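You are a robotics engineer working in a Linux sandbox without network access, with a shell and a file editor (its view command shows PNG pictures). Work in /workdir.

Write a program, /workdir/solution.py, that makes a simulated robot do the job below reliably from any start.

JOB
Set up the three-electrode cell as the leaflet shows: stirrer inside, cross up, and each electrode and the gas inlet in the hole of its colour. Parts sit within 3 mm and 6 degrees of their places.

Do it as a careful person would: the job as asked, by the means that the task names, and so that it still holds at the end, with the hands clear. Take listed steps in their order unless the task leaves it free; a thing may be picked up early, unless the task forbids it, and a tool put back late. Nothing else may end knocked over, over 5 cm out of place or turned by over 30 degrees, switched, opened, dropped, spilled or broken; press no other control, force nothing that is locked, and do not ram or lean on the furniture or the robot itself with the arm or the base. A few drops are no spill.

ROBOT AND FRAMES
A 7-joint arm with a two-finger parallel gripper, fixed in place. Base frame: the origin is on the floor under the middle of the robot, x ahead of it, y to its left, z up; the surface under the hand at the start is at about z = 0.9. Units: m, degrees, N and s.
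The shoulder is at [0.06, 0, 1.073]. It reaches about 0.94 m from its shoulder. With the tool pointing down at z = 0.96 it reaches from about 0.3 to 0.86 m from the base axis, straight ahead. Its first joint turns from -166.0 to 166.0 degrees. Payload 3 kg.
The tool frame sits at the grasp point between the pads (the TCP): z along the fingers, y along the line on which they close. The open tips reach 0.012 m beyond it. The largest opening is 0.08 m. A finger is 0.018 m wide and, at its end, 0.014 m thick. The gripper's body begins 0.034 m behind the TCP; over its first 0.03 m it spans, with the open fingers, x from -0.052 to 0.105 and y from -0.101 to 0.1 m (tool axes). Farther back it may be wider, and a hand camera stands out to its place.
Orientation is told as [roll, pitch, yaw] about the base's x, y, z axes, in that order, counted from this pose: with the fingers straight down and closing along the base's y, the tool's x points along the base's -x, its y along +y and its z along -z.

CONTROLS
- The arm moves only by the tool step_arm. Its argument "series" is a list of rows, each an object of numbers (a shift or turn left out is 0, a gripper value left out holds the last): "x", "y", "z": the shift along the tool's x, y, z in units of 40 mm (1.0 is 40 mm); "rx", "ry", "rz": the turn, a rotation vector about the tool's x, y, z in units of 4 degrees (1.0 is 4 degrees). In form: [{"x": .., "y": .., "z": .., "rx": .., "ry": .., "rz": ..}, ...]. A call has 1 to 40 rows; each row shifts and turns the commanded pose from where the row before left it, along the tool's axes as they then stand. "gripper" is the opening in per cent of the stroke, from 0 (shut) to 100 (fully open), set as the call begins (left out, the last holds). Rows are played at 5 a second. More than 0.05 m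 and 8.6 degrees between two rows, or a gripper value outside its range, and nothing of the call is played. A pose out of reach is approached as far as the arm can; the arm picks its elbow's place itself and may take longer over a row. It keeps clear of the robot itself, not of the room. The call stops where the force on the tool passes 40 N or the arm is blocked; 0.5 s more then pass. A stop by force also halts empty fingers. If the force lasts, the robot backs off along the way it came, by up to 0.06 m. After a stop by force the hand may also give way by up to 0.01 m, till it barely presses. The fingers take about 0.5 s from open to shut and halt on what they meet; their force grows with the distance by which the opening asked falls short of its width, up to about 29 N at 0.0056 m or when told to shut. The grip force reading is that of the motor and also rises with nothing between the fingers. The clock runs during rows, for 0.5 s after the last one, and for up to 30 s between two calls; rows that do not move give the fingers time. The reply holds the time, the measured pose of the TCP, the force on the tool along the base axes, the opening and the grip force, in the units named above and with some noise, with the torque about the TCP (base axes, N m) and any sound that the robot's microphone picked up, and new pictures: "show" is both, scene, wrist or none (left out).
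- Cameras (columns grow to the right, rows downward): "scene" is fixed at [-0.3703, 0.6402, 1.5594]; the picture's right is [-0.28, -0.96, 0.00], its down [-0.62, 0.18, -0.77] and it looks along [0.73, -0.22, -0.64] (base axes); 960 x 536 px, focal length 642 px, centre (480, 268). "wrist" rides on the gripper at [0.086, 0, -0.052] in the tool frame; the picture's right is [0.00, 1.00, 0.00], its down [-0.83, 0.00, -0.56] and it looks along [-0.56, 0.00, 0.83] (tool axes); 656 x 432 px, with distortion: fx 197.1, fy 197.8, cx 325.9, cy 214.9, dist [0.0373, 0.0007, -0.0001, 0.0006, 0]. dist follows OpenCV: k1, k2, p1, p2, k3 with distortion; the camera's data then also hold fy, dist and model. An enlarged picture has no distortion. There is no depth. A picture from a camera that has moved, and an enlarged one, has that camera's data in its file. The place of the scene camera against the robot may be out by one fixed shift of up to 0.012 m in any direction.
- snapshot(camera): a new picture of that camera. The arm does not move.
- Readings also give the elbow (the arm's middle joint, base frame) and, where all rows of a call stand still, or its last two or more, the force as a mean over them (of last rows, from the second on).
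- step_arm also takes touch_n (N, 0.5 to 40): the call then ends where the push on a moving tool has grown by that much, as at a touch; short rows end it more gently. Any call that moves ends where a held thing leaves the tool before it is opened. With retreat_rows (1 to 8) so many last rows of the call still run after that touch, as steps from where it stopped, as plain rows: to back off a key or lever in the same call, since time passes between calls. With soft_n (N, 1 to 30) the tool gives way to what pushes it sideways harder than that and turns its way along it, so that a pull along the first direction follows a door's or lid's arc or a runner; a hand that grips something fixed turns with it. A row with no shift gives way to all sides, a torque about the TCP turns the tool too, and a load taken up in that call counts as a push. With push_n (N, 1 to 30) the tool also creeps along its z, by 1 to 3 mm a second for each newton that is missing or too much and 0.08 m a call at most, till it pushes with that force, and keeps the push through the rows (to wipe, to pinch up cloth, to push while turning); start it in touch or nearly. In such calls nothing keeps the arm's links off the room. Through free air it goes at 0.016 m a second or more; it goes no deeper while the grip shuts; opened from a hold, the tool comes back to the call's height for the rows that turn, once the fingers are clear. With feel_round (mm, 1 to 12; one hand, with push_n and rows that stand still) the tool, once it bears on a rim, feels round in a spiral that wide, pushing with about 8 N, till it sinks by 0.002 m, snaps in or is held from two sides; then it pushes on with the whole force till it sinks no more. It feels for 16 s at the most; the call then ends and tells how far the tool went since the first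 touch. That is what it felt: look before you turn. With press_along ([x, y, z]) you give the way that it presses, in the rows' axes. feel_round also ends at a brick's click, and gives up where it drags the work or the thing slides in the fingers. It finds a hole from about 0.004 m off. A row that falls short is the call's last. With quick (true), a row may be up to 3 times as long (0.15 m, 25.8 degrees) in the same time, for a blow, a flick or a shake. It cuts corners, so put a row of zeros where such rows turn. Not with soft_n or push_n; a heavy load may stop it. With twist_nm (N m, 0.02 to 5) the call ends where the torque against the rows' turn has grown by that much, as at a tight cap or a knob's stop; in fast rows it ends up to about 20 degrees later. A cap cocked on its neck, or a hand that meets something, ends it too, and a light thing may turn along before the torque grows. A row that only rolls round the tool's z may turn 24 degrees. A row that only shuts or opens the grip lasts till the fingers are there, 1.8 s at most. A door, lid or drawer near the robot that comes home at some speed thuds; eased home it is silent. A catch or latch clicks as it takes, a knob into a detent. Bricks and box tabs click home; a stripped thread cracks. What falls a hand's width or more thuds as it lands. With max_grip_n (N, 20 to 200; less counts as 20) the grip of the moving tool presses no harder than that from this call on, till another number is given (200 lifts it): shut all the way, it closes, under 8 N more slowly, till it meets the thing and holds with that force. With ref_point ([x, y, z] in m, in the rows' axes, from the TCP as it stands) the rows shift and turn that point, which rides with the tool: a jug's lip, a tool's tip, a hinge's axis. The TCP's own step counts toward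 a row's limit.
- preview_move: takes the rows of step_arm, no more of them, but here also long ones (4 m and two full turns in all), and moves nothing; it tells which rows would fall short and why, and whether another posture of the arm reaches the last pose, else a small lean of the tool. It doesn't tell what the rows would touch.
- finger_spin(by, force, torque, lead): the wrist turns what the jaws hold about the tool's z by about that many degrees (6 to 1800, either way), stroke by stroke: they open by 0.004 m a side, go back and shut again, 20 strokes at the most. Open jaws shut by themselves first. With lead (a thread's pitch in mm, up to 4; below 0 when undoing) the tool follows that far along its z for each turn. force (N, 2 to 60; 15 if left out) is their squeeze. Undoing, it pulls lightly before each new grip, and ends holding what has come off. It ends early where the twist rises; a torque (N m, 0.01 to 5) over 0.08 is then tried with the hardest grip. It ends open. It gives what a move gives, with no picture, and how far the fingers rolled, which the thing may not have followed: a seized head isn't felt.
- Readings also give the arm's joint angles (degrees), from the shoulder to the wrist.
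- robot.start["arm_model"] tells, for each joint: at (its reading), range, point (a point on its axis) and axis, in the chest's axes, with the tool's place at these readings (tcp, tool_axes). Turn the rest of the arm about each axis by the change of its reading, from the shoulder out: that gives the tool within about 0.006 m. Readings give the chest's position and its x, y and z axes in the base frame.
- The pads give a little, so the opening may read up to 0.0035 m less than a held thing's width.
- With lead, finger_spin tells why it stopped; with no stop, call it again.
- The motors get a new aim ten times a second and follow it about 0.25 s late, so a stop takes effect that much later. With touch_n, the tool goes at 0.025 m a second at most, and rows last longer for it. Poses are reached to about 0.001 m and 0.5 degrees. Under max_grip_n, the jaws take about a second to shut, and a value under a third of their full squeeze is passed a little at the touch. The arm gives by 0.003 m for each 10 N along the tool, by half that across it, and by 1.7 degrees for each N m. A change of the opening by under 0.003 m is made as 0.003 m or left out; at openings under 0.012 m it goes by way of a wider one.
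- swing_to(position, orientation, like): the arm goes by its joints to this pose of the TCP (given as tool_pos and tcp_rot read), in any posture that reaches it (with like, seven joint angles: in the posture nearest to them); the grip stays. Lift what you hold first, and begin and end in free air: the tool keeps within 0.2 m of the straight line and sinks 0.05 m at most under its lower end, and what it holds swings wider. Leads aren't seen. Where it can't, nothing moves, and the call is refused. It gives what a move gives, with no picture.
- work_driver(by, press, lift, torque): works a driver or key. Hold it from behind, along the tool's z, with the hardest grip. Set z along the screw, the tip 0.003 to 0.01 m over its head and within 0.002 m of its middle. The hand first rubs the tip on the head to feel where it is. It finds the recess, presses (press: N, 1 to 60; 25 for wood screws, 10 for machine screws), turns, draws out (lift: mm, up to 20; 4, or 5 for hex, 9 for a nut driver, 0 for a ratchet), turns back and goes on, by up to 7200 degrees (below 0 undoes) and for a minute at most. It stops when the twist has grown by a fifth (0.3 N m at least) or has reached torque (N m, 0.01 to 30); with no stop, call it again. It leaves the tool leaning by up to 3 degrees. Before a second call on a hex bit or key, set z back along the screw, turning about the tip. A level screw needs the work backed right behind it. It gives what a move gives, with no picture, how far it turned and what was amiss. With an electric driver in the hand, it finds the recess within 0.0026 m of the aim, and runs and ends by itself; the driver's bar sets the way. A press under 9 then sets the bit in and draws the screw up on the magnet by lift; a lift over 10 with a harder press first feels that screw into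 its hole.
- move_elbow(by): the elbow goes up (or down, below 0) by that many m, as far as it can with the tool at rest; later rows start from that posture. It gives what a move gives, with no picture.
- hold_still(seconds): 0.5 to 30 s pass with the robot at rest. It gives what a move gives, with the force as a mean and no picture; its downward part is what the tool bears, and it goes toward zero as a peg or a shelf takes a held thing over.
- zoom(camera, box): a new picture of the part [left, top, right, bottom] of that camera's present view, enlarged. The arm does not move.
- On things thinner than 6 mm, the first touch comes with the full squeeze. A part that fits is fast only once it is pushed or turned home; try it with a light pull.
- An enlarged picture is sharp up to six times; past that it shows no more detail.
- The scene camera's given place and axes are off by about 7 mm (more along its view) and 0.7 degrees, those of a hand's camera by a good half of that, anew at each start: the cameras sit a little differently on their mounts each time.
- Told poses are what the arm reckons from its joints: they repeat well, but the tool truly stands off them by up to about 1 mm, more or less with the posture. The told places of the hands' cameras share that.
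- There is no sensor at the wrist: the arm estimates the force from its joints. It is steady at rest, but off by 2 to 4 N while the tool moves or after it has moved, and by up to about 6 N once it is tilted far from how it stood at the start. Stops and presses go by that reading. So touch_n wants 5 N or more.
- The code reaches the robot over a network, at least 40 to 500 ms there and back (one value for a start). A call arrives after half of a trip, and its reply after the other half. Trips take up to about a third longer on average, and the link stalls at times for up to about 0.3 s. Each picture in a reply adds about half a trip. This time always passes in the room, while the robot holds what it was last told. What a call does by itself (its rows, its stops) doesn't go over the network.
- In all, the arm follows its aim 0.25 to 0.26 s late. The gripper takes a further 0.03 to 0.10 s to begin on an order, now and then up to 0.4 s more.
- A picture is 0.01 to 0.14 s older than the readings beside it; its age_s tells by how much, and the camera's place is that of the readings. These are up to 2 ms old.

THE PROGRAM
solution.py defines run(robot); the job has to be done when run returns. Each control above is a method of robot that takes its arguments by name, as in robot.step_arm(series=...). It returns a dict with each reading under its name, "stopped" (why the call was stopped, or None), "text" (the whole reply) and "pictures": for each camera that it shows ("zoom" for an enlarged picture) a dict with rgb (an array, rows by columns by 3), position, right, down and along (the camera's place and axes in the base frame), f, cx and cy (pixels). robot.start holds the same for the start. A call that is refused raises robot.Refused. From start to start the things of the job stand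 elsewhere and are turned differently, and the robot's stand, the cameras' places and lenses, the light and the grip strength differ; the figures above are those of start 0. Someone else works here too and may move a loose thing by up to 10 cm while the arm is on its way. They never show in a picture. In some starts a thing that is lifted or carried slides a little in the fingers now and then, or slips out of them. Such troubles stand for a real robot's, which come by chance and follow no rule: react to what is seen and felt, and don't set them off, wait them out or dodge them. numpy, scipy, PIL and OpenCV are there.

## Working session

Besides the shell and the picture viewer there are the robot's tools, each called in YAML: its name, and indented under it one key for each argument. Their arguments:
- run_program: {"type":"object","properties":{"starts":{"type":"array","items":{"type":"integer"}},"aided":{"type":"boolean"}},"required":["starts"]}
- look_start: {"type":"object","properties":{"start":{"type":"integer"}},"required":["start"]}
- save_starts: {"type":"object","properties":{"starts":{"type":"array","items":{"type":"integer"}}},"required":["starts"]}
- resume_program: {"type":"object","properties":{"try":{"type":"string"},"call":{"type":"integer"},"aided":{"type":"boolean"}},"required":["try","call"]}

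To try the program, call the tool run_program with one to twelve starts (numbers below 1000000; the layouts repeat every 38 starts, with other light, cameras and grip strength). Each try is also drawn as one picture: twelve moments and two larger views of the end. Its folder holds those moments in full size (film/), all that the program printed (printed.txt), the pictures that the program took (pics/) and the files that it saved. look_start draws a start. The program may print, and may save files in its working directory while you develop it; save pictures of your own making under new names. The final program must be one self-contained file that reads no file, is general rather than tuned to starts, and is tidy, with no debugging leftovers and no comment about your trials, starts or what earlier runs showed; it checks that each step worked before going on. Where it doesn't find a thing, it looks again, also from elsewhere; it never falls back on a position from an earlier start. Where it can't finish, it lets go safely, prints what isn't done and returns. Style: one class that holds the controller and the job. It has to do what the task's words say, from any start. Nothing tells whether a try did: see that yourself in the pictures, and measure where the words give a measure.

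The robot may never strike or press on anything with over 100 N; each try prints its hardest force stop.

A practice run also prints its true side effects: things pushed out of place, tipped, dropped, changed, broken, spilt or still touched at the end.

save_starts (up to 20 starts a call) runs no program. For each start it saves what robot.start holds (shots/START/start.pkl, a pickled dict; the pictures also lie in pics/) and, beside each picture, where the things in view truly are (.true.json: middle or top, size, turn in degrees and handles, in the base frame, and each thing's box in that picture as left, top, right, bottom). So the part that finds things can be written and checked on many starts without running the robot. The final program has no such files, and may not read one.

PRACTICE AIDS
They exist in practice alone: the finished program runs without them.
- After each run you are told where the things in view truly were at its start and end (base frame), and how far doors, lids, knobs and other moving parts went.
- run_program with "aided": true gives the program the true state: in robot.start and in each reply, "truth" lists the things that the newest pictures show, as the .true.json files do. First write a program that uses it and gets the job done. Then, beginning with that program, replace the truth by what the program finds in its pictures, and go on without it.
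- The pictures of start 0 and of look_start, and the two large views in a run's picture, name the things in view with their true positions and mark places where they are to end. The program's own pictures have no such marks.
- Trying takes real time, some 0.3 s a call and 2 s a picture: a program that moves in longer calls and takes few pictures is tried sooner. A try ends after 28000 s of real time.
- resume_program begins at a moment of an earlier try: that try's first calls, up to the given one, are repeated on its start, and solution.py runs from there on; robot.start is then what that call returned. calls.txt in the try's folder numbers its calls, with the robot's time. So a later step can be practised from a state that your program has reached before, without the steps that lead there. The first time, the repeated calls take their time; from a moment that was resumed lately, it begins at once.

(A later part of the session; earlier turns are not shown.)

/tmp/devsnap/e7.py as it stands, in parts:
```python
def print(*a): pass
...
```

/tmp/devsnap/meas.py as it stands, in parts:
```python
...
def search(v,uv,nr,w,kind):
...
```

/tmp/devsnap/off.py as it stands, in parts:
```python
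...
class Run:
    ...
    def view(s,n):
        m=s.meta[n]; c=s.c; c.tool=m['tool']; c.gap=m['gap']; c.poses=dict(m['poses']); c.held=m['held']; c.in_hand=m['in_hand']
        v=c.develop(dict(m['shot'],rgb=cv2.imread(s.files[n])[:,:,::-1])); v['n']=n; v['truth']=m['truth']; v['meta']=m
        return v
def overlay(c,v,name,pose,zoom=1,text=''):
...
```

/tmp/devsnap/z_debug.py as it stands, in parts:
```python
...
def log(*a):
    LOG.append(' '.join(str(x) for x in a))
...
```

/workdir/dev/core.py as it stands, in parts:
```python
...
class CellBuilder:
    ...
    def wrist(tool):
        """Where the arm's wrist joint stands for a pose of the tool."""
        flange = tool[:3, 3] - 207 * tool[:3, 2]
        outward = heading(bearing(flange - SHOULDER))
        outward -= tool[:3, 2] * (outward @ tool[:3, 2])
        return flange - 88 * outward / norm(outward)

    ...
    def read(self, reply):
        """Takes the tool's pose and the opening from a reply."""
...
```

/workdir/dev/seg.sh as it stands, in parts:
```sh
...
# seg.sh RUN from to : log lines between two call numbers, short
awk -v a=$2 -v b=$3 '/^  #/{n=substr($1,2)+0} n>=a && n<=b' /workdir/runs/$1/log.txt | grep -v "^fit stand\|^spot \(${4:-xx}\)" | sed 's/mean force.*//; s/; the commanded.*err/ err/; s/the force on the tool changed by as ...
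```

run_program:
  starts: [200,203,225,237]
  aided: true

```text
start 200: the program ran to its end; ended at 365 s after 254 calls; force stops 0; side effects: none; picture: runs/055_start200/film.png
truly, at the start (base frame, m): cell stand middle [0.322, 0.565, 0.957], turned 138.0 degrees; glass cell middle [0.127, 0.571, 0.93], turned -46.0 degrees; stirrer disc middle [0.253, 0.692, 0.907], turned -154.0 degrees; cell lid middle [-0.02, 0.835, 0.909], turned -25.0 degrees; reference electrode middle [0.424, 0.419, 0.953], turned -8.0 degrees; working electrode middle [0.463, 0.413, 0.953], turned -8.0 degrees; gas inlet middle [0.503, 0.408, 0.954], turned -8.0 degrees; counter electrode middle [0.543, 0.402, 0.953], turned -8.0 degrees; electrode holder middle [0.483, 0.411, 0.93], turned -8.0 degrees
truly, at the end (base frame, m): cell stand middle [0.322, 0.565, 0.957], turned 138.0 degrees; glass cell middle [0.326, 0.57, 0.96], turned -59.0 degrees; stirrer disc middle [0.326, 0.57, 0.94], turned -131.0 degrees; cell lid middle [0.316, 0.559, 0.992], turned 138.0 degrees; reference electrode middle [0.327, 0.553, 0.995], turned 112.0 degrees; working electrode middle [0.342, 0.571, 0.995], turned -65.0 degrees; gas inlet middle [0.308, 0.569, 0.996], turned 60.0 degrees; counter electrode middle [0.324, 0.587, 0.995], turned -4.0 degrees; electrode holder middle [0.483, 0.41, 0.93], turned -8.0 degrees; electrode cell leaflet middle [0.552, 0.697, 1.033], turned -41.0 degrees
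mis-aim 180
not in lid
The cell is set up.
cpu 37 t 364 calls 254

start 203: the program ran to its end; ended at 664 s after 241 calls; force stops 0; side effects: ec cup is still touched; picture: runs/055_start203/film.png
truly, at the start (base frame, m): cell stand middle [0.397, 0.509, 0.957], turned 74.0 degrees; glass cell middle [0.445, 0.663, 0.93], turned 171.0 degrees; stirrer disc middle [0.338, 0.641, 0.907], turned 28.0 degrees; cell lid middle [0.194, 0.749, 0.913], turned 52.0 degrees; reference electrode middle [0.554, 0.439, 0.953], turned -18.0 degrees; working electrode middle [0.592, 0.426, 0.953], turned -18.0 degrees; gas inlet middle [0.63, 0.414, 0.954], turned -18.0 degrees; counter electrode middle [0.668, 0.401, 0.953], turned -18.0 degrees; electrode holder middle [0.611, 0.42, 0.93], turned -18.0 degrees
truly, at the end (base frame, m): cell stand middle [0.397, 0.509, 0.957], turned 74.0 degrees; glass cell middle [0.373, 0.466, 1.251], turned -34.0 degrees; stirrer disc middle [0.384, 0.476, 1.231], turned 9.0 degrees; cell lid middle [0.194, 0.749, 0.913], turned 52.0 degrees; reference electrode middle [0.554, 0.439, 0.953], turned -18.0 degrees; working electrode middle [0.592, 0.426, 0.953], turned -18.0 degrees; gas inlet middle [0.63, 0.414, 0.954], turned -18.0 degrees; counter electrode middle [0.668, 0.401, 0.953], turned -18.0 degrees; electrode holder middle [0.611, 0.42, 0.93], turned -18.0 degrees
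] 24.0 3
MOVED glass cell t288-302 cur stirrer [-343.  -15. -262.] 46.0 5
Trouble: the stirrer is not where it was.
MOVED glass cell t316-318 cur stirrer [-3.  6. 71.] 0.0 5
MOVED glass cell t318-322 cur stirrer [557. -94. 193.] -70.0 3
MOVED glass cell t322-336 cur stirrer [-448.   28. -265.] 66.0 0
Trouble: the stirrer is not where it was.
MOVED glass cell t349-352 cur stirrer [ 0. -1. 70.] 0.0 0
MOVED glass cell t352-356 cur stirrer [447. -28. 195.] -66.0 3
MOVED glass cell t356-367 cur stirrer [-213.  106.    0.] 24.0 3
MOVED glass cell t367-383 cur stirrer [-351.  -78. -274.] 78.0 32
Trouble: the stirrer is not where it was.
MOVED glass cell t397-399 cur stirrer [-34.  13.  60.] 0.0 32
MOVED glass cell t399-404 cur stirrer [599. -44. 213.] -102.0 3
MOVED glass cell t404-417 cur stirrer [-214.  108.    0.] 24.0 3
MOVED glass cell t417-430 cur stirrer [-159.   50. -270.] -44.0 23
Trouble: the stirrer is not where it was.
MOVED glass cell t444-446 cur stirrer [24. 14. 64.] 0.0 23
MOVED glass cell t446-449 cur stirrer [ 349. -171.  205.] 20.0 3
MOVED glass cell t449-462 cur stirrer [-215.  105.    1.] 24.0 3
MOVED glass cell t462-476 cur stirrer [ 392. -264.    0.] -48.0 3
MOVED glass cell t476-490 cur stirrer [-291.  107.  -13.] 32.0 15
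MOVED glass cell t490-504 cur stirrer [-394.   46. -251.] 59.0 0
Trouble: the stirrer is not where it was.
MOVED glass cell t518-520 cur stirrer [ 0.  1. 70.] 0.0 0
MOVED glass cell t520-524 cur stirrer [504.   5. 194.] -66.0 3
MOVED glass cell t524-536 cur stirrer [-211.  105.   -1.] 24.0 3
MOVED glass cell t536-550 cur stirrer [ 390. -265.    0.] -48.0 3
MOVED glass cell t550-563 cur stirrer [-289.  108.  -15.] 32.0 15
MOVED glass cell t563-575 cur stirrer [  41.   41. -215.] 24.0 0
Trouble: the stirrer is not where it was.
MOVED glass cell t588-590 cur stirrer [ 0. -1. 70.] 0.0 0
MOVED glass cell t590-593 cur stirrer [ 70.   9. 160.] -32.0 3
MOVED glass cell t593-610 cur stirrer [ -94.   38. -243.] 81.0 30
Trouble: the stirrer is not where it was.
MOVED glass cell t624-626 cur stirrer [-26.  25.  61.] 0.0 30
MOVED glass cell t626-631 cur stirrer [120. -61. 182.] -81.0 3
MOVED glass cell t631-644 cur stirrer [-463.   81. -268.] 44.0 26
Trouble: the stirrer is not where it was.
MOVED glass cell t658-660 cur stirrer [-3. 30. 64.] 0.0 25
MOVED glass cell t660-664 cur stirrer [ 466. -110.  204.] -44.0 3
Not in place: stirrer, lid, gas inlet, reference electrode, counter electrode, working electrode.
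cpu 246 t 664 calls 241

start 225: the program ran to its end; ended at 461 s after 301 calls; force stops 0; side effects: none; picture: runs/055_start225/film.png
truly, at the start (base frame, m): cell stand middle [0.211, 0.509, 0.957], turned -55.0 degrees; glass cell middle [0.257, 0.681, 0.93], turned 116.0 degrees; stirrer disc middle [0.097, 0.858, 0.907], turned 88.0 degrees; cell lid middle [0.05, 0.56, 0.909], turned 1.0 degrees; reference electrode middle [0.391, 0.361, 0.953], turned -7.0 degrees; working electrode middle [0.431, 0.356, 0.953], turned -7.0 degrees; gas inlet middle [0.47, 0.351, 0.954], turned -7.0 degrees; counter electrode middle [0.51, 0.346, 0.953], turned -7.0 degrees
truly, at the end (base frame, m): cell stand middle [0.211, 0.509, 0.957], turned -55.0 degrees; glass cell middle [0.205, 0.506, 0.96], turned -134.0 degrees; stirrer disc middle [0.205, 0.505, 0.94], turned 34.0 degrees; cell lid middle [0.217, 0.514, 0.992], turned -55.0 degrees; reference electrode middle [0.208, 0.522, 0.995], turned 107.0 degrees; working electrode middle [0.189, 0.509, 0.995], turned 112.0 degrees; gas inlet middle [0.222, 0.503, 0.996], turned 62.0 degrees; counter electrode middle [0.202, 0.489, 0.995], turned -17.0 degrees; lid rest middle [0.136, 0.73, 0.903], turned -45.0 degrees; electrode cell leaflet middle [0.529, 0.647, 1.033], turned -40.0 degrees
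relay stirrer
draw stirrer [2.2 0.2] -2.0 slant 0
mis-aim 0
not in lid
The cell is set up.
cpu 47 t 460 calls 301

start 237: the program ran to its end; ended at 497 s after 324 calls; force stops 0; side effects: none; picture: runs/055_start237/film.png
truly, at the start (base frame, m): cell stand middle [0.372, 0.598, 0.957], turned 43.0 degrees; glass cell middle [0.231, 0.56, 0.93], turned -45.0 degrees; stirrer disc middle [0.209, 0.864, 0.913], turned -100.0 degrees; cell lid middle [0.082, 0.678, 0.909], turned 117.0 degrees; reference electrode middle [0.451, 0.483, 0.953], turned -42.0 degrees; working electrode middle [0.481, 0.457, 0.953], turned -42.0 degrees; gas inlet middle [0.51, 0.43, 0.954], turned -42.0 degrees; counter electrode middle [0.54, 0.403, 0.953], turned -42.0 degrees; electrode holder middle [0.495, 0.443, 0.93], turned -42.0 degrees
truly, at the end (base frame, m): cell stand middle [0.372, 0.598, 0.957], turned 43.0 degrees; glass cell middle [0.377, 0.594, 0.96], turned -137.0 degrees; stirrer disc middle [0.378, 0.594, 0.94], turned -136.0 degrees; cell lid middle [0.367, 0.604, 0.992], turned 44.0 degrees; reference electrode middle [0.361, 0.594, 0.995], turned 86.0 degrees; working electrode middle [0.378, 0.577, 0.995], turned -13.0 degrees; gas inlet middle [0.378, 0.611, 0.996], turned -44.0 degrees; counter electrode middle [0.395, 0.594, 0.995], turned 47.0 degrees; electrode holder middle [0.496, 0.443, 0.93], turned -42.0 degrees; electrode cell leaflet middle [0.589, 0.695, 1.033], turned -33.0 degrees
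relay stirrer
draw stirrer [ 1.1 -6. ] 2.0 slant 0
Trouble: the lid is not where it was.
mis-aim 90
not in lid
The cell is set up.
cpu 47 t 497 calls 324
```

```bash
cd /workdir/dev; awk '/===== stirrer/{f=1} f' ../runs/055_start203/log.txt | grep -v "^spot \(lid\|yellow\|blue\|red\|green\)" | sed 's/mean force.*//; s/; the commanded.*err/ err/; s/the force on the tool changed by as much as was asked/TOUCH/; s/  */ /g; s/'"'"'//g; s/rows //' | cut -c1-190 | head -75
```

```text
===== stirrer
 #48 t91 6 [ 372.1 464.9 1276.3] [-0.3, 2.9, 56.0] F [-0.2, -0.1, 0.5] w 0.0712 0.0 err [-1.2 -1.4 0.1] [-0.3 0.1 0.1]
spot stand [49, 50, 51, 52] 4 ERR -0.6 0.7 1.1 a0.5 lean 0.0/0
spot stirrer [49, 50, 51, 52] 7 ERR -1.3 0.4 1.1 a0.6 lean 0.0/0
 #53 t96 10 [ 264.8 663.7 1013.3] [0.2, -0.2, 73.7] F [0.2, -0.2, 0.6] w 0.0712 0.0 err [ 1. -0.3 0.9] [0.2 0.2 0.1]
 #54 t98 4 {gripper: 100.0} [ 264.8 663.7 1013.2] [0.2, -0.2, 73.7] F [0.0, -0.3, 0.5] w 0.08 0.1 
spot stirrer [55] 3 ERR -0.3 -0.4 1.1 a0.6 lean 0.0/0
 #56 t100 3 [338.6 640.1 993.3] [-0.2, -0.2, 73.4] F [-0.2, 0.8, 1.7] w 0.08 0.1 err [-0.2 1. 0.9] [-0.2 0.2 -0.2]
grip stirrer r 698 roll 7 slant 0 30 True room 32.3
spot stirrer [57] 3 ERR -0.3 -0.6 1.1 a0.4 lean 0.0/0
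fit stirrer [55, 57] share 0.97 moved [0.1 0.1 0.2] ERR -0.1 -0.4 1.1 a0.5 lean 0.8/0
fit stirrer [55, 57] share 0.98 moved [ 0. 0. -0.] ERR -0.3 -0.5 1.1 a0.6 lean 0.1/0
 #58 t102 4 {gripper: 37.5} [338.4 640.2 993.1] [-0.2, -0.2, 73.4] F [-1.0, 0.5, 1.1] w 0.03 0.0 
 #59 t104 3 [337.3 640.7 977.2] [0.2, 0.3, 73.4] F [0.1, -0.7, 0.2] w 0.03 0.1 err [ 0.1 -0.4 -0.2] [ 0.2 -0.4 -0.2]
 #60 t105 6 {touch_n: 7.0} [338.1 640.4 952.2] [0.1, 0.1, 73.4] F [0.7, 0.3, 0.4] w 0.03 0.1 err [ 0. 0.4 -0.2] [-0.1 0.2 0. ]
 #61 t107 5 {touch_n: 7.0} [337.7 640.5 932.5] [0.1, 0.1, 73.4] F [1.0, -1.0, -0.4] w 0.03 0.0 err [-0. -0. 0.1] [-0. -0. -0.]
 #62 t108 4 {touch_n: 7.0} [337.6 640.1 922.6] [0.1, 0.1, 73.4] F [1.9, -0.2, 0.3] w 0.03 0.2 err [-0.4 0. 0.2] [-0. -0. -0.]
 #63 t110 4 {gripper: 17.5} [337.5 640.1 922.5] [0.1, 0.1, 73.4] F [1.9, -0.2, 0.4] w 0.0152 20.4 
 #64 t112 4 {gripper: 25.499999999999996} [337.5 640.2 922.5] [0.1, 0.1, 73.4] F [2.0, -0.2, 0.4] w 0.0204 0.0 
 #65 t114 4 {gripper: 17.5} [337.4 640.2 922.4] [0.1, 0.1, 73.4] F [2.0, -0.2, 0.3] w 0.0152 20.6 
stirrer prior ERR -0.5 -0.4 1.1 a0.6 lean 0.1/0
 #66 t116 4 [337.4 640.1 952.3] [0.1, 0.1, 73.4] F [0.2, -0.6, -0.3] w 0.0152 20.7 err [-0.1 0. -0.1] [-0. -0. -0.]
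 #67 t122 26 [ 404.4 508.8 1050.3] [0.1, 0.2, -150.6] F [0.7, -1.2, 0.8] w 0.0152 20.7 err [-1.2 0.2 -0.6] [-0. -0. 0.]
fit stand [68] share 0.90 moved [0.7 0. 0. ] ERR 0.1 0.7 1.1 a0.4 lean 0.0/0
fit stand [68] share 0.92 moved [0.7 0. 0. ] ERR 0.1 0.7 1.1 a0.4 lean 0.0/0
stirrer prior ERR 0.1 0.6 1.0 a0.6 lean 0.1/0
 #69 t124 3 [ 403.7 508.3 1034.2] [0.1, 0.2, -150.6] F [0.3, -0.1, 0.3] w 0.0152 20.5 err [0.3 0.5 0.3] [-0. -0. 0.2]
 #70 t125 4 {touch_n: 7.0} [ 404.4 508. 1026. ] [0.1, 0.2, -150.6] F [1.3, -0.4, 0.8] w 0.0152 20.5 err [-0.2 -0.1 0.1] [ 0. -0. -0.]
 #71 t126 3 {touch_n: 7.0} [ 404.8 507.9 1019.5] [0.1, 0.2, -150.6] F [1.1, 0.1, 0.1] w 0.0152 20.4 err [-0.5 -0.4 -0.4] [ 0. -0. -0.]
 #72 t129 8 {touch_n: 7.0} [ 404. 508.1 1010. ] [0.1, 0.2, -150.6] F [1.8, -0.6, -0.3] w 0.0152 20.1 err [0.1 0.2 0.1] [ 0. -0. -0.]
 #73 t131 10 {touch_n: 7.0} [403.9 507.8 985.4] [0.1, 0.2, -150.6] F [1.2, -0.8, -0.2] w 0.0152 20.6 err [ 0.3 -0. -0.5] [ 0. -0. -0.]
 #74 t133 4 {gripper: 23.999999999999993} [404.2 506.6 985.9] [0.4, 0.0, -150.6] F [2.2, -3.0, 0.4] w 0.0196 1.7 
PRINT MOVED glass cell t133-135 cur stirrer [ 0. 1. 59.] -1.0 1
 #75 t135 6 [ 403.1 507.8 1045.1] [0.3, 0.1, -150.6] F [0.4, -1.3, -0.7] w 0.0192 0.0 err [ 0.4 1.2 -0.8] [-0.1 -0.1 -0. ]
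PRINT MOVED glass cell t135-140 cur stirrer [38. 53. 22.] -153.0 1
 #76 t140 23 [ 439.8 563.2 1066.9] [-0.1, -0.2, 56.0] F [0.1, 0.1, 1.4] w 0.0192 0.0 err [-0.1 -0.6 0.4] [-0.1 0.2 0.1]
spot stirrer [77] 1 ERR None
PRINT Trouble: the stirrer does not sit in its place.
 #78 t142 4 {gripper: 34.0} [ 440. 563.1 1066.6] [0.0, -0.2, 56.1] F [0.1, 0.2, 1.4] w 0.0244 0.1 
PRINT MOVED glass cell t142-144 cur stirrer [ 1. 0. 70.] 0.0 1
 #79 t144 7 [ 440.3 562.7 1137.2] [0.0, -0.2, 56.1] F [0.1, -2.0, -0.6] w 0.0244 0.0 err [0.1 0.5 0.6] [-0. -0. -0.]
===== stirrer
PRINT MOVED glass cell t144-146 cur stirrer [-68. -98. 140.] -1.0 3
 #80 t146 6 [ 373.3 466.1 1277.2] [-0.2, 3.0, 55.9] F [0.4, 0.3, -1.0] w 0.0244 0.1 err [ 0.4 -1.2 1.1] [-0.2 0. 0. ]
spot stand [81, 82, 83, 84] 4 ERR -0.1 1.7 1.1 a0.4 lean 0.0/0
spot stirrer [81, 82, 83, 84] 225 ERR None
PRINT MOVED glass cell t146-157 cur stirrer [-211. 106. 0.] 24.0 3
 #85 t157 7 [ 162.2 573.7 1276.8] [0.1, 3.0, 79.9] F [0.8, -1.4, 0.6] w 0.0244 0.0 err [1.5 0.7 0.7] [ 0.1 -0. 0. ]
spot stirrer [86, 87, 88, 89] 288 ERR -288.1 -21.5 -321.9 a-44.6 lean 23.6/3
PRINT MOVED glass cell t157-173 cur stirrer [-355. -80. -276.] 79.0 33
 #90 t173 17 [-207.4 496.7 996.1] [-2.8, 33.1, 157.5] F [1.0, 1.9, 0.7] w 0.0244 0.0 err [0.6 0.7 1.4] [ 0.3 0.4 -0.1]
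 #91 t180 4 {gripper: 100.0} [-207.2 496.6 996.5] [-2.8, 33.3, 157.5] F [1.8, 0.4, -2.0] w 0.0272 0.1 
spot stirrer [92] 2 ERR None
PRINT Trouble: the stirrer is not where it was.
 #93 t186 4 {gripper: 44.0} [-207. 496.6 995.9] [-2.8, 33.2, 157.5] F [1.1, 1.0, -1.6] w 0.0272 0.0 
PRINT MOVED glass cell t186-188 cur stirrer [-37. 12. 59.] 0.0 33
 #94 t188 7 [-244.3 508.1 1054.6] [-2.8, 33.2, 157.5] F [1.0, 1.7, -2.3] w 0.0272 0.1 err [ 0.4 -0.2 0.5] [0. 0. 0.]
===== stirrer
PRINT MOVED glass cell t188-193 cur stirrer [602. -39. 219.] -103.0 3
 #95 t193 20 [ 372.9 464.7 1277.5] [0.1, 3.0, 56.0] F [1.6, -0.4, -0.2] w 0.0274 0.0 err [-1. -0.1 1.3] [ 0.1 -0. 0. ]
spot stand [96, 97, 98, 99] 4 ERR -0.3 0.5 1.1 a0.3 lean 0.0/0
spot stirrer [96, 97, 98, 99] 230 ERR -26.5 58.0 -288.9 a-20.9 lean 0.0/3
PRINT MOVED glass cell t193-211 cur stirrer [ -92. 37. -245.] 81.0 30
 #100 t211 17 [ 270.4 510.1 1029.4] [0.0, 30.2, 137.0] F [1.8, 0.7, -0.9] w 0.0276 0.1 err [-0.4 1. -0.3] [ 0. -0.2 -0. ]
 #101 t217 4 {gripper: 100.0} [ 270.4 509.9 1029.1] [-0.3, 29.9, 136.8] F [1.9, 0.0, 0.4] w 0.0276 0.0 
spot stirrer [102] 8 ERR None
PRINT Trouble: the stirrer is not where it was.
 #103 t224 4 {gripper: 44.49999999999999} [ 270.8 509.9 1029.1] [-0.2, 30.2, 136.8] F [1.5, 1.9, -0.9] w 0.0276 0.2 
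PRINT MOVED glass cell t224-226 cur stirrer [-27. 24. 60.] 0.0 30
 #104 t226 7 [ 244.5 533.7 1089.8] [-0.2, 30.2, 136.8] F [0.9, 0.6, -1.0] w 0.0276 0.1 err [ 0.1 -0.4 0.3] [-0. -0. 0.]
===== stirrer
PRINT MOVED glass cell t226-230 cur stirrer [119. -60. 184.] -81.0 3
 #105 t230 17 [ 373.8 464.6 1276.9] [-0.1, 2.9, 55.9] F [0.1, 1.0, -0.3] w 0.0276 0.1 err [-0.6 0.3 0.7] [-0.1 0.1 -0. ]
spot stand [106, 107, 108, 109] 4 ERR 0.2 0.5 1.1 a0.3 lean 0.0/0
spot stirrer [106, 107, 108, 109] 226 ERR 218.6 125.0 -319.8 a30.9 lean 22.7/3
```

View /workdir/runs/055_start203/film.png

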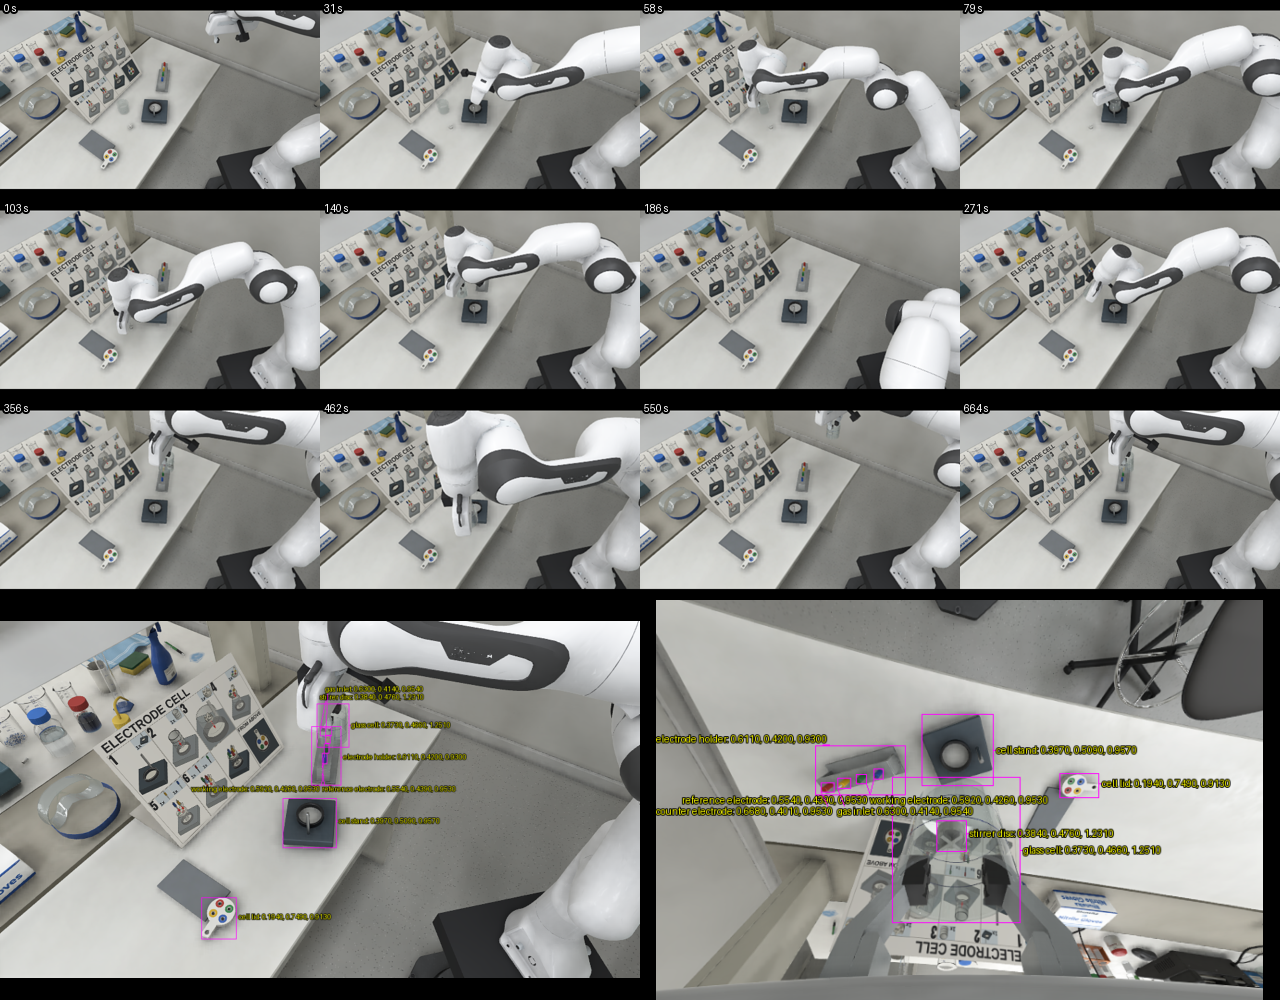

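```bash
cd /workdir/runs; cat > /tmp/c.py <<'E'
import glob,re,numpy as np
for f in sorted(glob.glob('/workdir/runs/0[3-5]*/log.txt')):
    L=open(f).read().split('\n')
    for k,l in enumerate(L):
        m=re.search(r"'gripper': (2[3-5]\.\d+)",l)
        if m and 'touch_n' in L[k-1] and abs(float(re.search(r'\} \[([^\]]*)\]',l).group(1).split()[2])-985)<4:
            g=lambda s:(np.array(re.search(r'\[([^\]]*)\] \[',s).group(1).split(),float),np.array(re.search(r'F \[([^\]]*)\]',s).group(1).split(','),float),re.search(r' w (\S+) (\S+)',s).groups())
            a,b=g(L[k-1]),g(l); n=next(x for x in L[k+1:] if x.startswith('  #')); c=g(n)
            print(f[14:-8],'z',a[0][2],'d',np.round(np.linalg.norm((b[0]-a[0])[:2]),1),'dF',np.round(np.linalg.norm((b[1]-a[1])[:2]),1),'w',a[2][0],b[2][0],b[2][1],c[2][0])
E
python3 /tmp/c.py | awk '{print}' | sort -k5 -n -r | head -24; python3 /tmp/c.py | wc -l;  python3 /tmp/c.py | awk '{print $3}' | sort -n | tr '\n' ' '
```

```text
055_start203 z 985.4 d 1.2 dF 2.4 w 0.0152 0.0196 1.7 0.0192
042_start72 z 984.3 d 0.5 dF 2.9 w 0.0154 0.0198 0.1 0.0198
032_start42 z 984.9 d 0.5 dF 1.1 w 0.0152 0.0192 0.0 0.0192
052_start205 z 984.9 d 0.4 dF 0.0 w 0.0153 0.0191 0.0 0.0191
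031_start41 z 984.4 d 0.3 dF 0.2 w 0.0153 0.0194 0.0 0.0194
053_start237 z 984.2 d 0.2 dF 0.6 w 0.0155 0.0191 0.0 0.0191
052_start216 z 984.2 d 0.2 dF 1.3 w 0.0153 0.0194 0.1 0.0194
038_start77 z 984.9 d 0.2 dF 0.5 w 0.0152 0.0191 0.1 0.0191
031_start51 z 984.3 d 0.2 dF 0.5 w 0.0153 0.0188 0.2 0.0188
031_start44 z 984.6 d 0.2 dF 1.3 w 0.0154 0.02 0.0 0.02
030_start19 z 984.5 d 0.2 dF 0.6 w 0.0154 0.0189 0.1 0.0189
055_start237 z 983.6 d 0.1 dF 1.8 w 0.0151 0.0191 0.0 0.0191
055_start225 z 984.6 d 0.1 dF 0.3 w 0.0153 0.0192 0.0 0.0192
053_start267 z 985.0 d 0.1 dF 0.9 w 0.0154 0.0192 0.0 0.0192
053_start242 z 987.1 d 0.1 dF 0.6 w 0.0153 0.0195 0.1 0.0195
052_start200 z 986.0 d 0.1 dF 0.8 w 0.0154 0.0194 0.0 0.0194
042_start69 z 984.7 d 0.1 dF 0.1 w 0.0153 0.019 0.1 0.019
042_start67 z 984.6 d 0.1 dF 0.4 w 0.0154 0.019 0.0 0.019
042_start62 z 985.2 d 0.1 dF 0.2 w 0.0155 0.0195 0.0 0.0195
042_start140 z 985.9 d 0.1 dF 0.1 w 0.0154 0.0192 0.1 0.0192
042_start108 z 985.3 d 0.1 dF 0.1 w 0.0154 0.0194 0.0 0.0194
038_start73 z 985.1 d 0.1 dF 0.2 w 0.0152 0.0192 0.1 0.0192
038_start70 z 984.7 d 0.1 dF 0.1 w 0.0154 0.0196 0.1 0.0196
038_start61 z 984.7 d 0.1 dF 0.2 w 0.0153 0.0199 0.2 0.0199
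80
983.6 983.9 983.9 984.0 984.2 984.2 984.2 984.2 984.2 984.3 984.3 984.3 984.4 984.4 984.4 984.5 984.5 984.5 984.5 984.5 984.6 984.6 984.6 984.6 984.7 984.7 984.7 984.7 984.7 984.7 984.8 984.8 984.8 984.8 984.9 984.9 984.9 984.9 984.9 984.9 984.9 984.9 985.0 985.0 985.0 985.0 985.1 985.1 985.1 985.1 985.2 985.2 985.3 985.3 985.3 985.3 985.3 985.4 985.4 985.4 985.5 985.6 985.6 985.6 985.6 985.6 985.7 985.8 985.9 985.9 985.9 986.0 986.0 986.1 986.2 986.3 986.6 986.6 986.6 987.1 
```

```bash
cd /workdir/dev; cat > /tmp/a.py <<'E'
exec(open('/workdir/dev/off.py').read())
R=Run('055_start203'); ims=[]
for n in (68,77,83,92):
    v=R.view(n); ims.append(cv2.resize(overlay(R.c,v,'lid',None),(656,432)))
cv2.imwrite('/tmp/m.png',np.vstack([np.hstack(ims[:2]),np.hstack(ims[2:])]))
E
python3 /tmp/a.py
```

```text
(no output)
```

View /tmp/m.png

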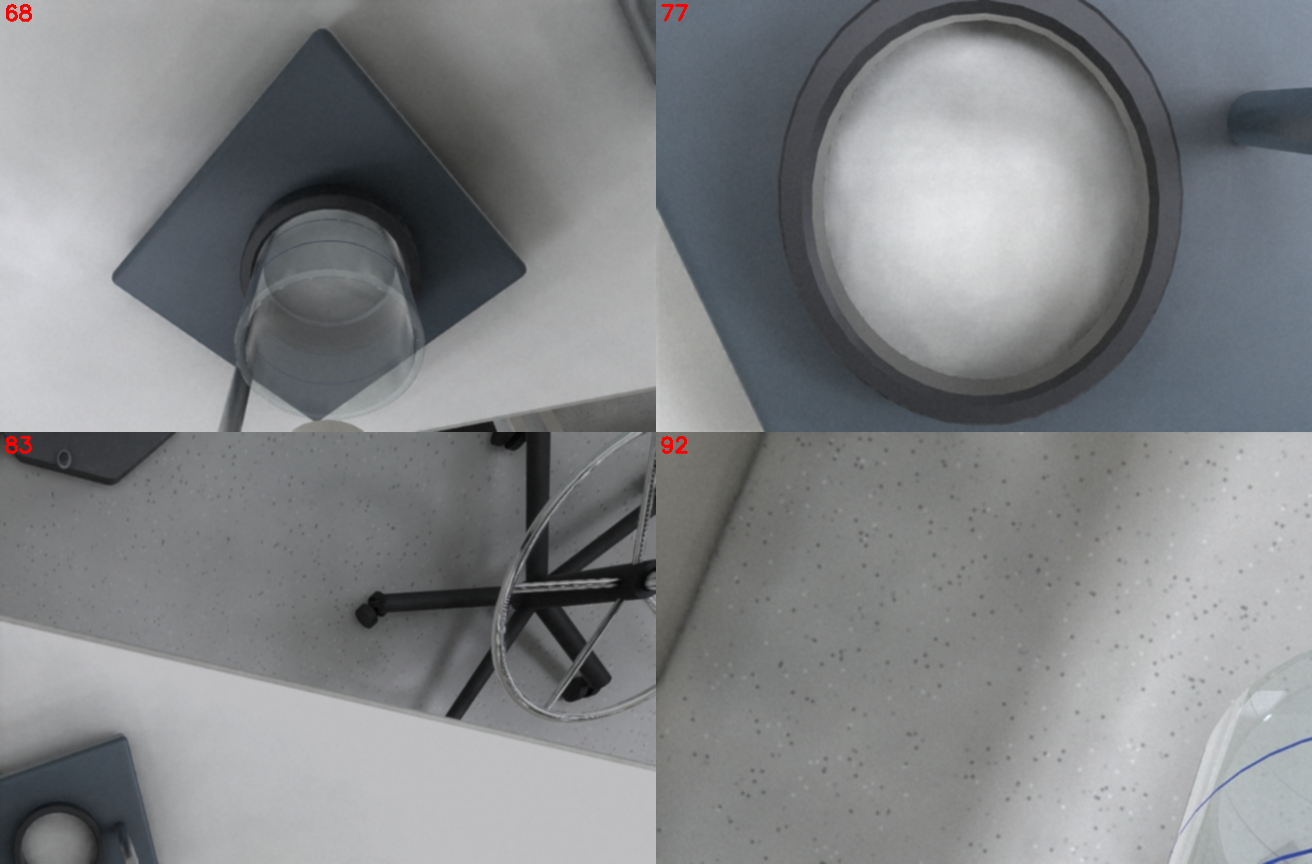

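```bash
cd /workdir; sed -n 72,77p runs/055_start203/calls.txt; cat > solution.py <<'E'
import numpy as np
def show(tag,r):
    t={x['name']:x for x in r.get('truth',[])}
    print(tag,r['t'],r['tool_pos'],r['force'],r['grip_width'],r['finger_force'],[(n,t[n]['centre'],t[n]['tilt']) for n in ('glass cell','stirrer disc') if n in t])
def run(robot):
    show('start',robot.start)
    show('wait',robot.step_arm(series=[{'z':0.0}]*3,show='wrist'))
    show('up6',robot.step_arm(series=[{'z':-0.15}],show='wrist'))
    show('narrow',robot.step_arm(series=[{'z':0.0}]*4,gripper=17.5,show='wrist'))
    show('up',robot.step_arm(series=[{'z':-0.3}]*4,show='wrist'))
E
```

```text
72 128.6 s step_arm
73 131.3 s step_arm
74 132.8 s step_arm
75 134.7 s step_arm
76 140.1 s step_arm
77 140.3 s zoom
```

resume_program:
  try: "055_start203"
  call: 74
  aided: true

```text
start 203: the program ran to its end; ended at 138 s after 4 calls; force stops 0; side effects: ec cup is still touched; picture: runs/056_start203/film.png
truly, at the start (base frame, m): cell stand middle [0.397, 0.509, 0.957], turned 74.0 degrees; glass cell middle [0.445, 0.663, 0.93], turned 171.0 degrees; stirrer disc middle [0.338, 0.641, 0.907], turned 28.0 degrees; cell lid middle [0.194, 0.749, 0.913], turned 52.0 degrees; reference electrode middle [0.554, 0.439, 0.953], turned -18.0 degrees; working electrode middle [0.592, 0.426, 0.953], turned -18.0 degrees; gas inlet middle [0.63, 0.414, 0.954], turned -18.0 degrees; counter electrode middle [0.668, 0.401, 0.953], turned -18.0 degrees; electrode holder middle [0.611, 0.42, 0.93], turned -18.0 degrees
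truly, at the end (base frame, m): cell stand middle [0.397, 0.509, 0.957], turned 74.0 degrees; glass cell middle [0.402, 0.51, 1.011], turned 119.0 degrees; stirrer disc middle [0.403, 0.508, 0.992], turned 163.0 degrees; cell lid middle [0.194, 0.749, 0.913], turned 52.0 degrees; reference electrode middle [0.554, 0.439, 0.953], turned -18.0 degrees; electrode holder middle [0.611, 0.42, 0.93], turned -18.0 degrees; electrode cell leaflet middle [0.607, 0.749, 1.033], turned -45.0 degrees; lid rest middle [0.278, 0.801, 0.903], turned -45.0 degrees
start 132.8 [0.4043, 0.5065, 0.9859] [2.2, -3.0, 0.4] 0.0196 1.2 [('glass cell', [0.403, 0.508, 0.96], 1), ('stirrer disc', [0.404, 0.507, 0.941], 1)]
wait 134.1 [0.4043, 0.5065, 0.9859] [2.2, -2.8, 0.3] 0.0196 0.9 [('glass cell', [0.403, 0.508, 0.96], 1), ('stirrer disc', [0.404, 0.507, 0.941], 1)]
up6 135.1 [0.4035, 0.5074, 0.9913] [3.3, -2.7, -2.0] 0.0196 1.8 [('glass cell', [0.403, 0.508, 0.965], 2), ('stirrer disc', [0.404, 0.508, 0.946], 2)]
narrow 136.7 [0.4035, 0.5075, 0.9914] [3.4, -1.8, -0.5] 0.0138 1.4 [('glass cell', [0.403, 0.509, 0.964], 5), ('stirrer disc', [0.404, 0.508, 0.945], 5)]
up 138.3 [0.4031, 0.5075, 1.0388] [1.1, -0.1, -0.3] 0.0136 0.1 [('glass cell', [0.402, 0.51, 1.011], 5), ('stirrer disc', [0.403, 0.508, 0.992], 5)]
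```

```bash
cd /workdir; ls runs/056_start203/pics | tr '\n' ' '; python3 - <<'E'
import cv2,glob,numpy as np
fs=sorted(glob.glob('/workdir/runs/056_start203/pics/*wrist.png'))[-4:]
ims=[cv2.resize(cv2.imread(f)[120:340,190:470],None,fx=2.3,fy=2.3,interpolation=cv2.INTER_CUBIC) for f in fs]
cv2.imwrite('/tmp/m.png',np.vstack([np.hstack(ims[:2]),np.hstack(ims[2:])]))
E
```

```text
094_wrist.json 094_wrist.png 095_wrist.json 095_wrist.png 096_wrist.json 096_wrist.png 098_wrist.json 098_wrist.png 
```

View /tmp/m.png

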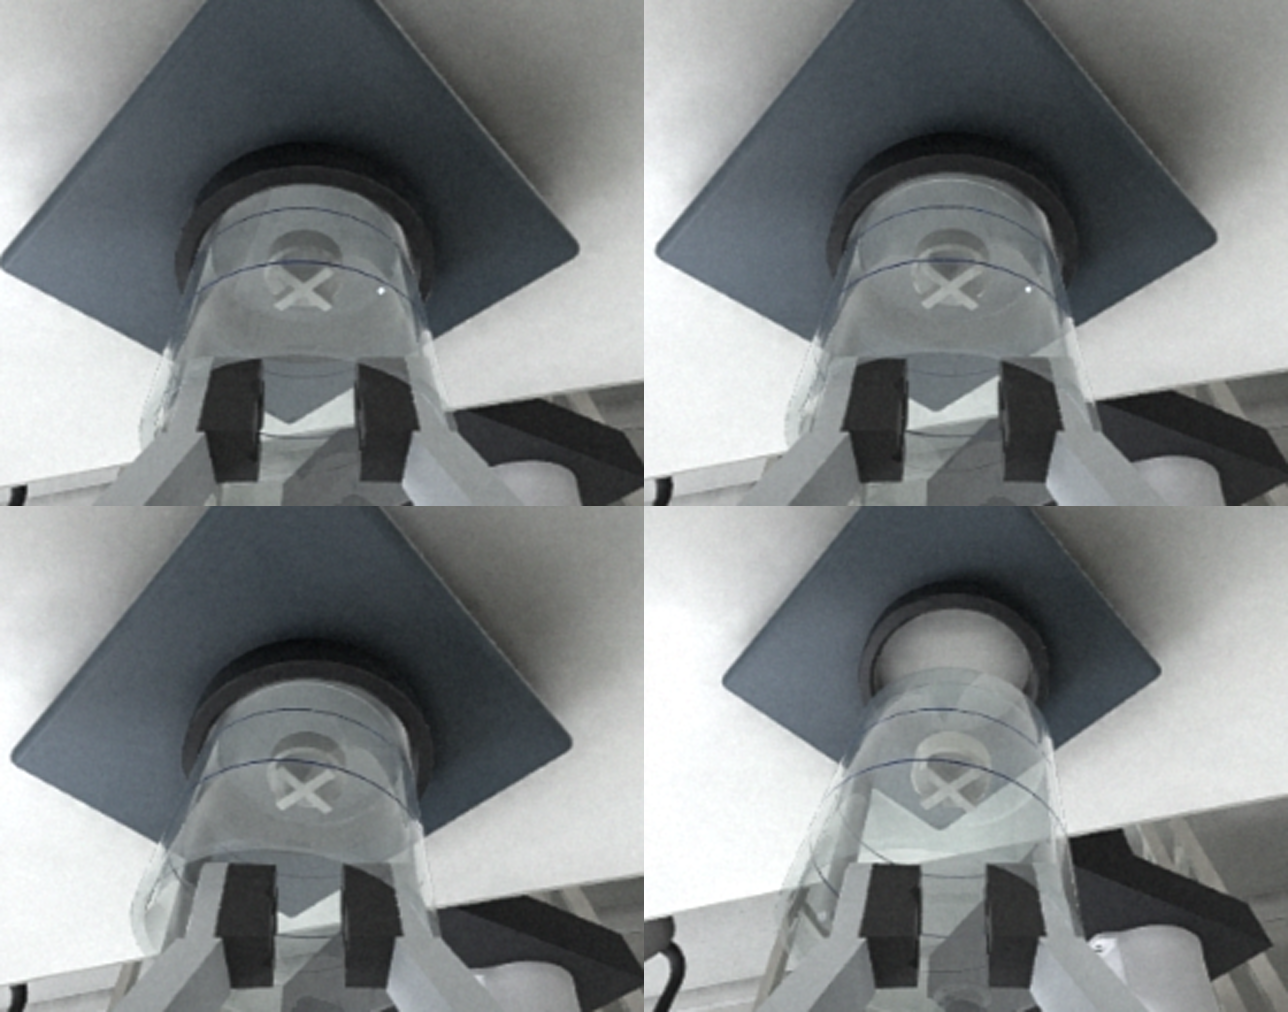

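```bash
cd /workdir; cat > solution.py <<'E'
import numpy as np
def run(robot):
    r=robot.step_arm(series=[{'z':-9/80}]*2)
    still=[{'z':0.0}]*3
    for level in range(4):
        r0=robot.step_arm(series=still,gripper=14/0.8); out=[]
        for gap in (18.2,19.2,20.2,21.2,22.2,23.2,24.2,25.2,26.2):
            r=robot.step_arm(series=still,gripper=gap/0.8)
            d=np.linalg.norm(np.subtract(r['force'],r0['force'])[:2]); m=1000*np.linalg.norm(np.subtract(r['tool_pos'],r0['tool_pos']))
            out.append(f"{gap}:{1000*r['grip_width']:.1f}/{d:.1f}/{m:.1f}")
            r0=robot.step_arm(series=still,gripper=14/0.8)
            if d>1.5: break
        print(r0['tool_pos'],' '.join(out))
        if level<3: robot.step_arm(series=[{'z':3/40}])
E
```

```text
(no output)
```

resume_program:
  try: "055_start203"
  call: 73
  aided: true

```text
start 203: the program ran to its end; ended at 228 s after 64 calls; force stops 0; side effects: none; picture: runs/057_start203/film.png
truly, at the start (base frame, m): cell stand middle [0.397, 0.509, 0.957], turned 74.0 degrees; glass cell middle [0.445, 0.663, 0.93], turned 171.0 degrees; stirrer disc middle [0.338, 0.641, 0.907], turned 28.0 degrees; cell lid middle [0.194, 0.749, 0.913], turned 52.0 degrees; reference electrode middle [0.554, 0.439, 0.953], turned -18.0 degrees; working electrode middle [0.592, 0.426, 0.953], turned -18.0 degrees; gas inlet middle [0.63, 0.414, 0.954], turned -18.0 degrees; counter electrode middle [0.668, 0.401, 0.953], turned -18.0 degrees; electrode holder middle [0.611, 0.42, 0.93], turned -18.0 degrees
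truly, at the end (base frame, m): cell stand middle [0.397, 0.509, 0.957], turned 74.0 degrees; glass cell middle [0.403, 0.507, 0.96], turned 123.0 degrees; stirrer disc middle [0.403, 0.507, 0.941], turned 167.0 degrees; cell lid middle [0.194, 0.749, 0.913], turned 52.0 degrees; electrode holder middle [0.611, 0.42, 0.93], turned -18.0 degrees; electrode cell leaflet middle [0.607, 0.749, 1.033], turned -45.0 degrees; lid rest middle [0.278, 0.801, 0.903], turned -45.0 degrees
[0.4032, 0.5082, 0.9942] 18.2:18.6/3.1/1.4
[0.4033, 0.5079, 0.9916] 18.2:18.6/0.2/0.0 19.2:19.6/0.1/0.0 20.2:20.4/0.6/0.1 21.2:21.4/0.8/0.1 22.2:21.6/0.8/0.2 23.2:22.2/0.1/0.1 24.2:22.4/0.0/0.0 25.2:22.8/0.2/0.0 26.2:23.2/0.1/0.0
[0.4034, 0.5075, 0.9886] 18.2:18.0/0.1/0.1 19.2:19.2/0.2/0.1 20.2:20.0/0.1/0.1 21.2:21.2/0.5/0.1 22.2:21.6/0.5/0.1 23.2:22.4/0.1/0.0 24.2:22.4/0.1/0.1 25.2:23.0/0.1/0.0 26.2:23.2/0.3/0.0
[0.4034, 0.5077, 0.9857] 18.2:18.2/0.0/0.1 19.2:19.2/0.1/0.0 20.2:20.2/0.1/0.0 21.2:21.2/0.1/0.0 22.2:21.6/0.1/0.0 23.2:22.4/0.0/0.0 24.2:22.6/0.1/0.0 25.2:23.0/0.1/0.0 26.2:23.2/0.1/0.0
```

```bash
cd /workdir; cat > solution.py <<'E'
import numpy as np
def show(tag,r):
    t={x['name']:x for x in r.get('truth',[])}
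    print(tag,r['t'],r['tool_pos'],r['force'],r['grip_width'],r['finger_force'],[(t[n]['centre'],t[n]['tilt']) for n in ('glass cell','stirrer disc') if n in t], [l for l in r['text'].split('\n') if 'sound' in l or 'open' in l])
def run(robot):
    still=[{'z':0.0}]*3
    show('wait',robot.step_arm(series=still,show='wrist'))
    show('17.2',robot.step_arm(series=still,gripper=17.2/0.8,show='wrist'))
    show('wait',robot.step_arm(series=still,show='wrist'))
    show('up',robot.step_arm(series=[{'z':-0.3}]*3,show='wrist'))
E
```

```text
(no output)
```

resume_program:
  try: "055_start203"
  call: 73
  aided: true

```text
start 203: the program ran to its end; ended at 137 s after 4 calls; force stops 0; side effects: none; picture: runs/058_start203/film.png
truly, at the start (base frame, m): cell stand middle [0.397, 0.509, 0.957], turned 74.0 degrees; glass cell middle [0.445, 0.663, 0.93], turned 171.0 degrees; stirrer disc middle [0.338, 0.641, 0.907], turned 28.0 degrees; cell lid middle [0.194, 0.749, 0.913], turned 52.0 degrees; reference electrode middle [0.554, 0.439, 0.953], turned -18.0 degrees; working electrode middle [0.592, 0.426, 0.953], turned -18.0 degrees; gas inlet middle [0.63, 0.414, 0.954], turned -18.0 degrees; counter electrode middle [0.668, 0.401, 0.953], turned -18.0 degrees; electrode holder middle [0.611, 0.42, 0.93], turned -18.0 degrees
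truly, at the end (base frame, m): cell stand middle [0.397, 0.509, 0.957], turned 74.0 degrees; glass cell middle [0.403, 0.508, 0.96], turned 123.0 degrees; stirrer disc middle [0.404, 0.508, 0.941], turned 167.0 degrees; cell lid middle [0.194, 0.749, 0.913], turned 52.0 degrees; reference electrode middle [0.554, 0.439, 0.953], turned -18.0 degrees; electrode holder middle [0.611, 0.42, 0.93], turned -18.0 degrees; electrode cell leaflet middle [0.607, 0.749, 1.033], turned -45.0 degrees; lid rest middle [0.278, 0.801, 0.903], turned -45.0 degrees
wait 132.6 [0.404, 0.5077, 0.9856] [1.2, -0.8, -0.2] 0.0152 20.1 [([0.403, 0.507, 0.96], 0), ([0.404, 0.508, 0.97], 0)] []
17.2 134.0 [0.405, 0.5059, 0.9863] [1.7, -5.0, 2.7] 0.0164 2.6 [([0.403, 0.508, 0.961], 1), ([0.403, 0.508, 0.941], 1)] []
wait 135.4 [0.4034, 0.5079, 0.9855] [0.7, 0.3, 0.2] 0.0156 0.0 [([0.403, 0.508, 0.96], 0), ([0.404, 0.508, 0.941], 0)] []
up 136.8 [0.4026, 0.5076, 1.0213] [1.0, 0.1, -0.2] 0.0156 0.2 [([0.403, 0.508, 0.96], 0), ([0.404, 0.508, 0.941], 0)] []
```

```bash
cd /workdir; cat > solution.py <<'E'
import numpy as np
def show(tag,r):
    t={x['name']:x for x in r.get('truth',[])}
    print(tag,r['t'],r['tool_pos'],r['force'],r['grip_width'],r['finger_force'],[(t[n]['centre'],t[n]['yaw'],t[n]['tilt']) for n in ('glass cell','stirrer disc') if n in t])
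def run(robot):
    still=[{'z':0.0}]*3
    show('wait',robot.step_arm(series=still,show='wrist'))
    r=robot.step_arm(series=[{'z':-0.002}],gripper=19.2/0.8,show='wrist',touch_n=2.0); show('19.2',r); print(r['text'][:700])
    show('wait',robot.step_arm(series=still,show='wrist'))
    show('shut',robot.step_arm(series=still,gripper=0,show='wrist'))
    show('up',robot.step_arm(series=[{'z':-0.3}]*3,show='wrist'))
E
```

```text
(no output)
```

resume_program:
  try: "055_start203"
  call: 73
  aided: true

```text
start 203: the program ran to its end; ended at 138 s after 5 calls; force stops 0; side effects: none; picture: runs/059_start203/film.png
truly, at the start (base frame, m): cell stand middle [0.397, 0.509, 0.957], turned 74.0 degrees; glass cell middle [0.445, 0.663, 0.93], turned 171.0 degrees; stirrer disc middle [0.338, 0.641, 0.907], turned 28.0 degrees; cell lid middle [0.194, 0.749, 0.913], turned 52.0 degrees; reference electrode middle [0.554, 0.439, 0.953], turned -18.0 degrees; working electrode middle [0.592, 0.426, 0.953], turned -18.0 degrees; gas inlet middle [0.63, 0.414, 0.954], turned -18.0 degrees; counter electrode middle [0.668, 0.401, 0.953], turned -18.0 degrees; electrode holder middle [0.611, 0.42, 0.93], turned -18.0 degrees
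truly, at the end (base frame, m): cell stand middle [0.397, 0.51, 0.957], turned 75.0 degrees; glass cell middle [0.404, 0.508, 0.96], turned 132.0 degrees; stirrer disc middle [0.404, 0.509, 0.941], turned 174.0 degrees; cell lid middle [0.194, 0.749, 0.913], turned 52.0 degrees; reference electrode middle [0.554, 0.439, 0.953], turned -18.0 degrees; electrode holder middle [0.611, 0.42, 0.93], turned -18.0 degrees; electrode cell leaflet middle [0.607, 0.749, 1.033], turned -45.0 degrees; lid rest middle [0.278, 0.801, 0.903], turned -45.0 degrees
wait 132.6 [0.404, 0.5077, 0.9856] [1.2, -0.8, -0.2] 0.0152 20.1 [([0.403, 0.507, 0.96], 121.0, 0), ([0.404, 0.508, 0.97], 164.0, 0)]
19.2 133.8 [0.4042, 0.5066, 0.9859] [1.1, -2.7, -0.1] 0.0196 1.9 [([0.403, 0.508, 0.96], 120.0, 1), ([0.404, 0.508, 0.941], 164.0, 1)]
t: 133.8
tool_pos: [0.4042, 0.5066, 0.9859]
tcp_rot: [0.2, 0.1, -150.6]
force: [1.1, -2.7, -0.1]
ft_torque: [-0.03, 0.14, 0.13]
grip_width: 0.0196
finger_force: 1.9
joint angles: [7.7, 25.2, 53.1, 109.4, -24.2, 57.3, -137.7]
elbow: [0.229, 0.0889, 1.338]
joints allow a turn about the tool's z of: [270.0, -90.0]
chest position: [0.0002, -0.0001, 1.0728]
chest axes: [[1.0, 0.0, 0.0], [0.0, 1.0, 0.0001], [0.0, -0.0001, 1.0]]
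stopped in row 1: the force on the tool changed by as much as was asked; the commanded pose now lies on the row's line, as far along as the tool got
wait 135.2 [0.4041, 0.5068, 0.986] [1.8, -3.2, -0.2] 0.0196 1.7 [([0.403, 0.508, 0.96], 120.0, 1), ([0.404, 0.508, 0.941], 163.0, 1)]
shut 136.8 [0.4037, 0.5076, 0.9858] [1.2, -0.2, 1.4] 0.0 32.9 [([0.404, 0.508, 0.96], 132.0, 0), ([0.404, 0.509, 0.941], 174.0, 0)]
up 138.2 [0.4037, 0.5078, 1.0217] [0.8, -0.2, 0.1] 0.0 32.3 [([0.404, 0.508, 0.96], 132.0, 0), ([0.404, 0.509, 0.941], 174.0, 0)]
```

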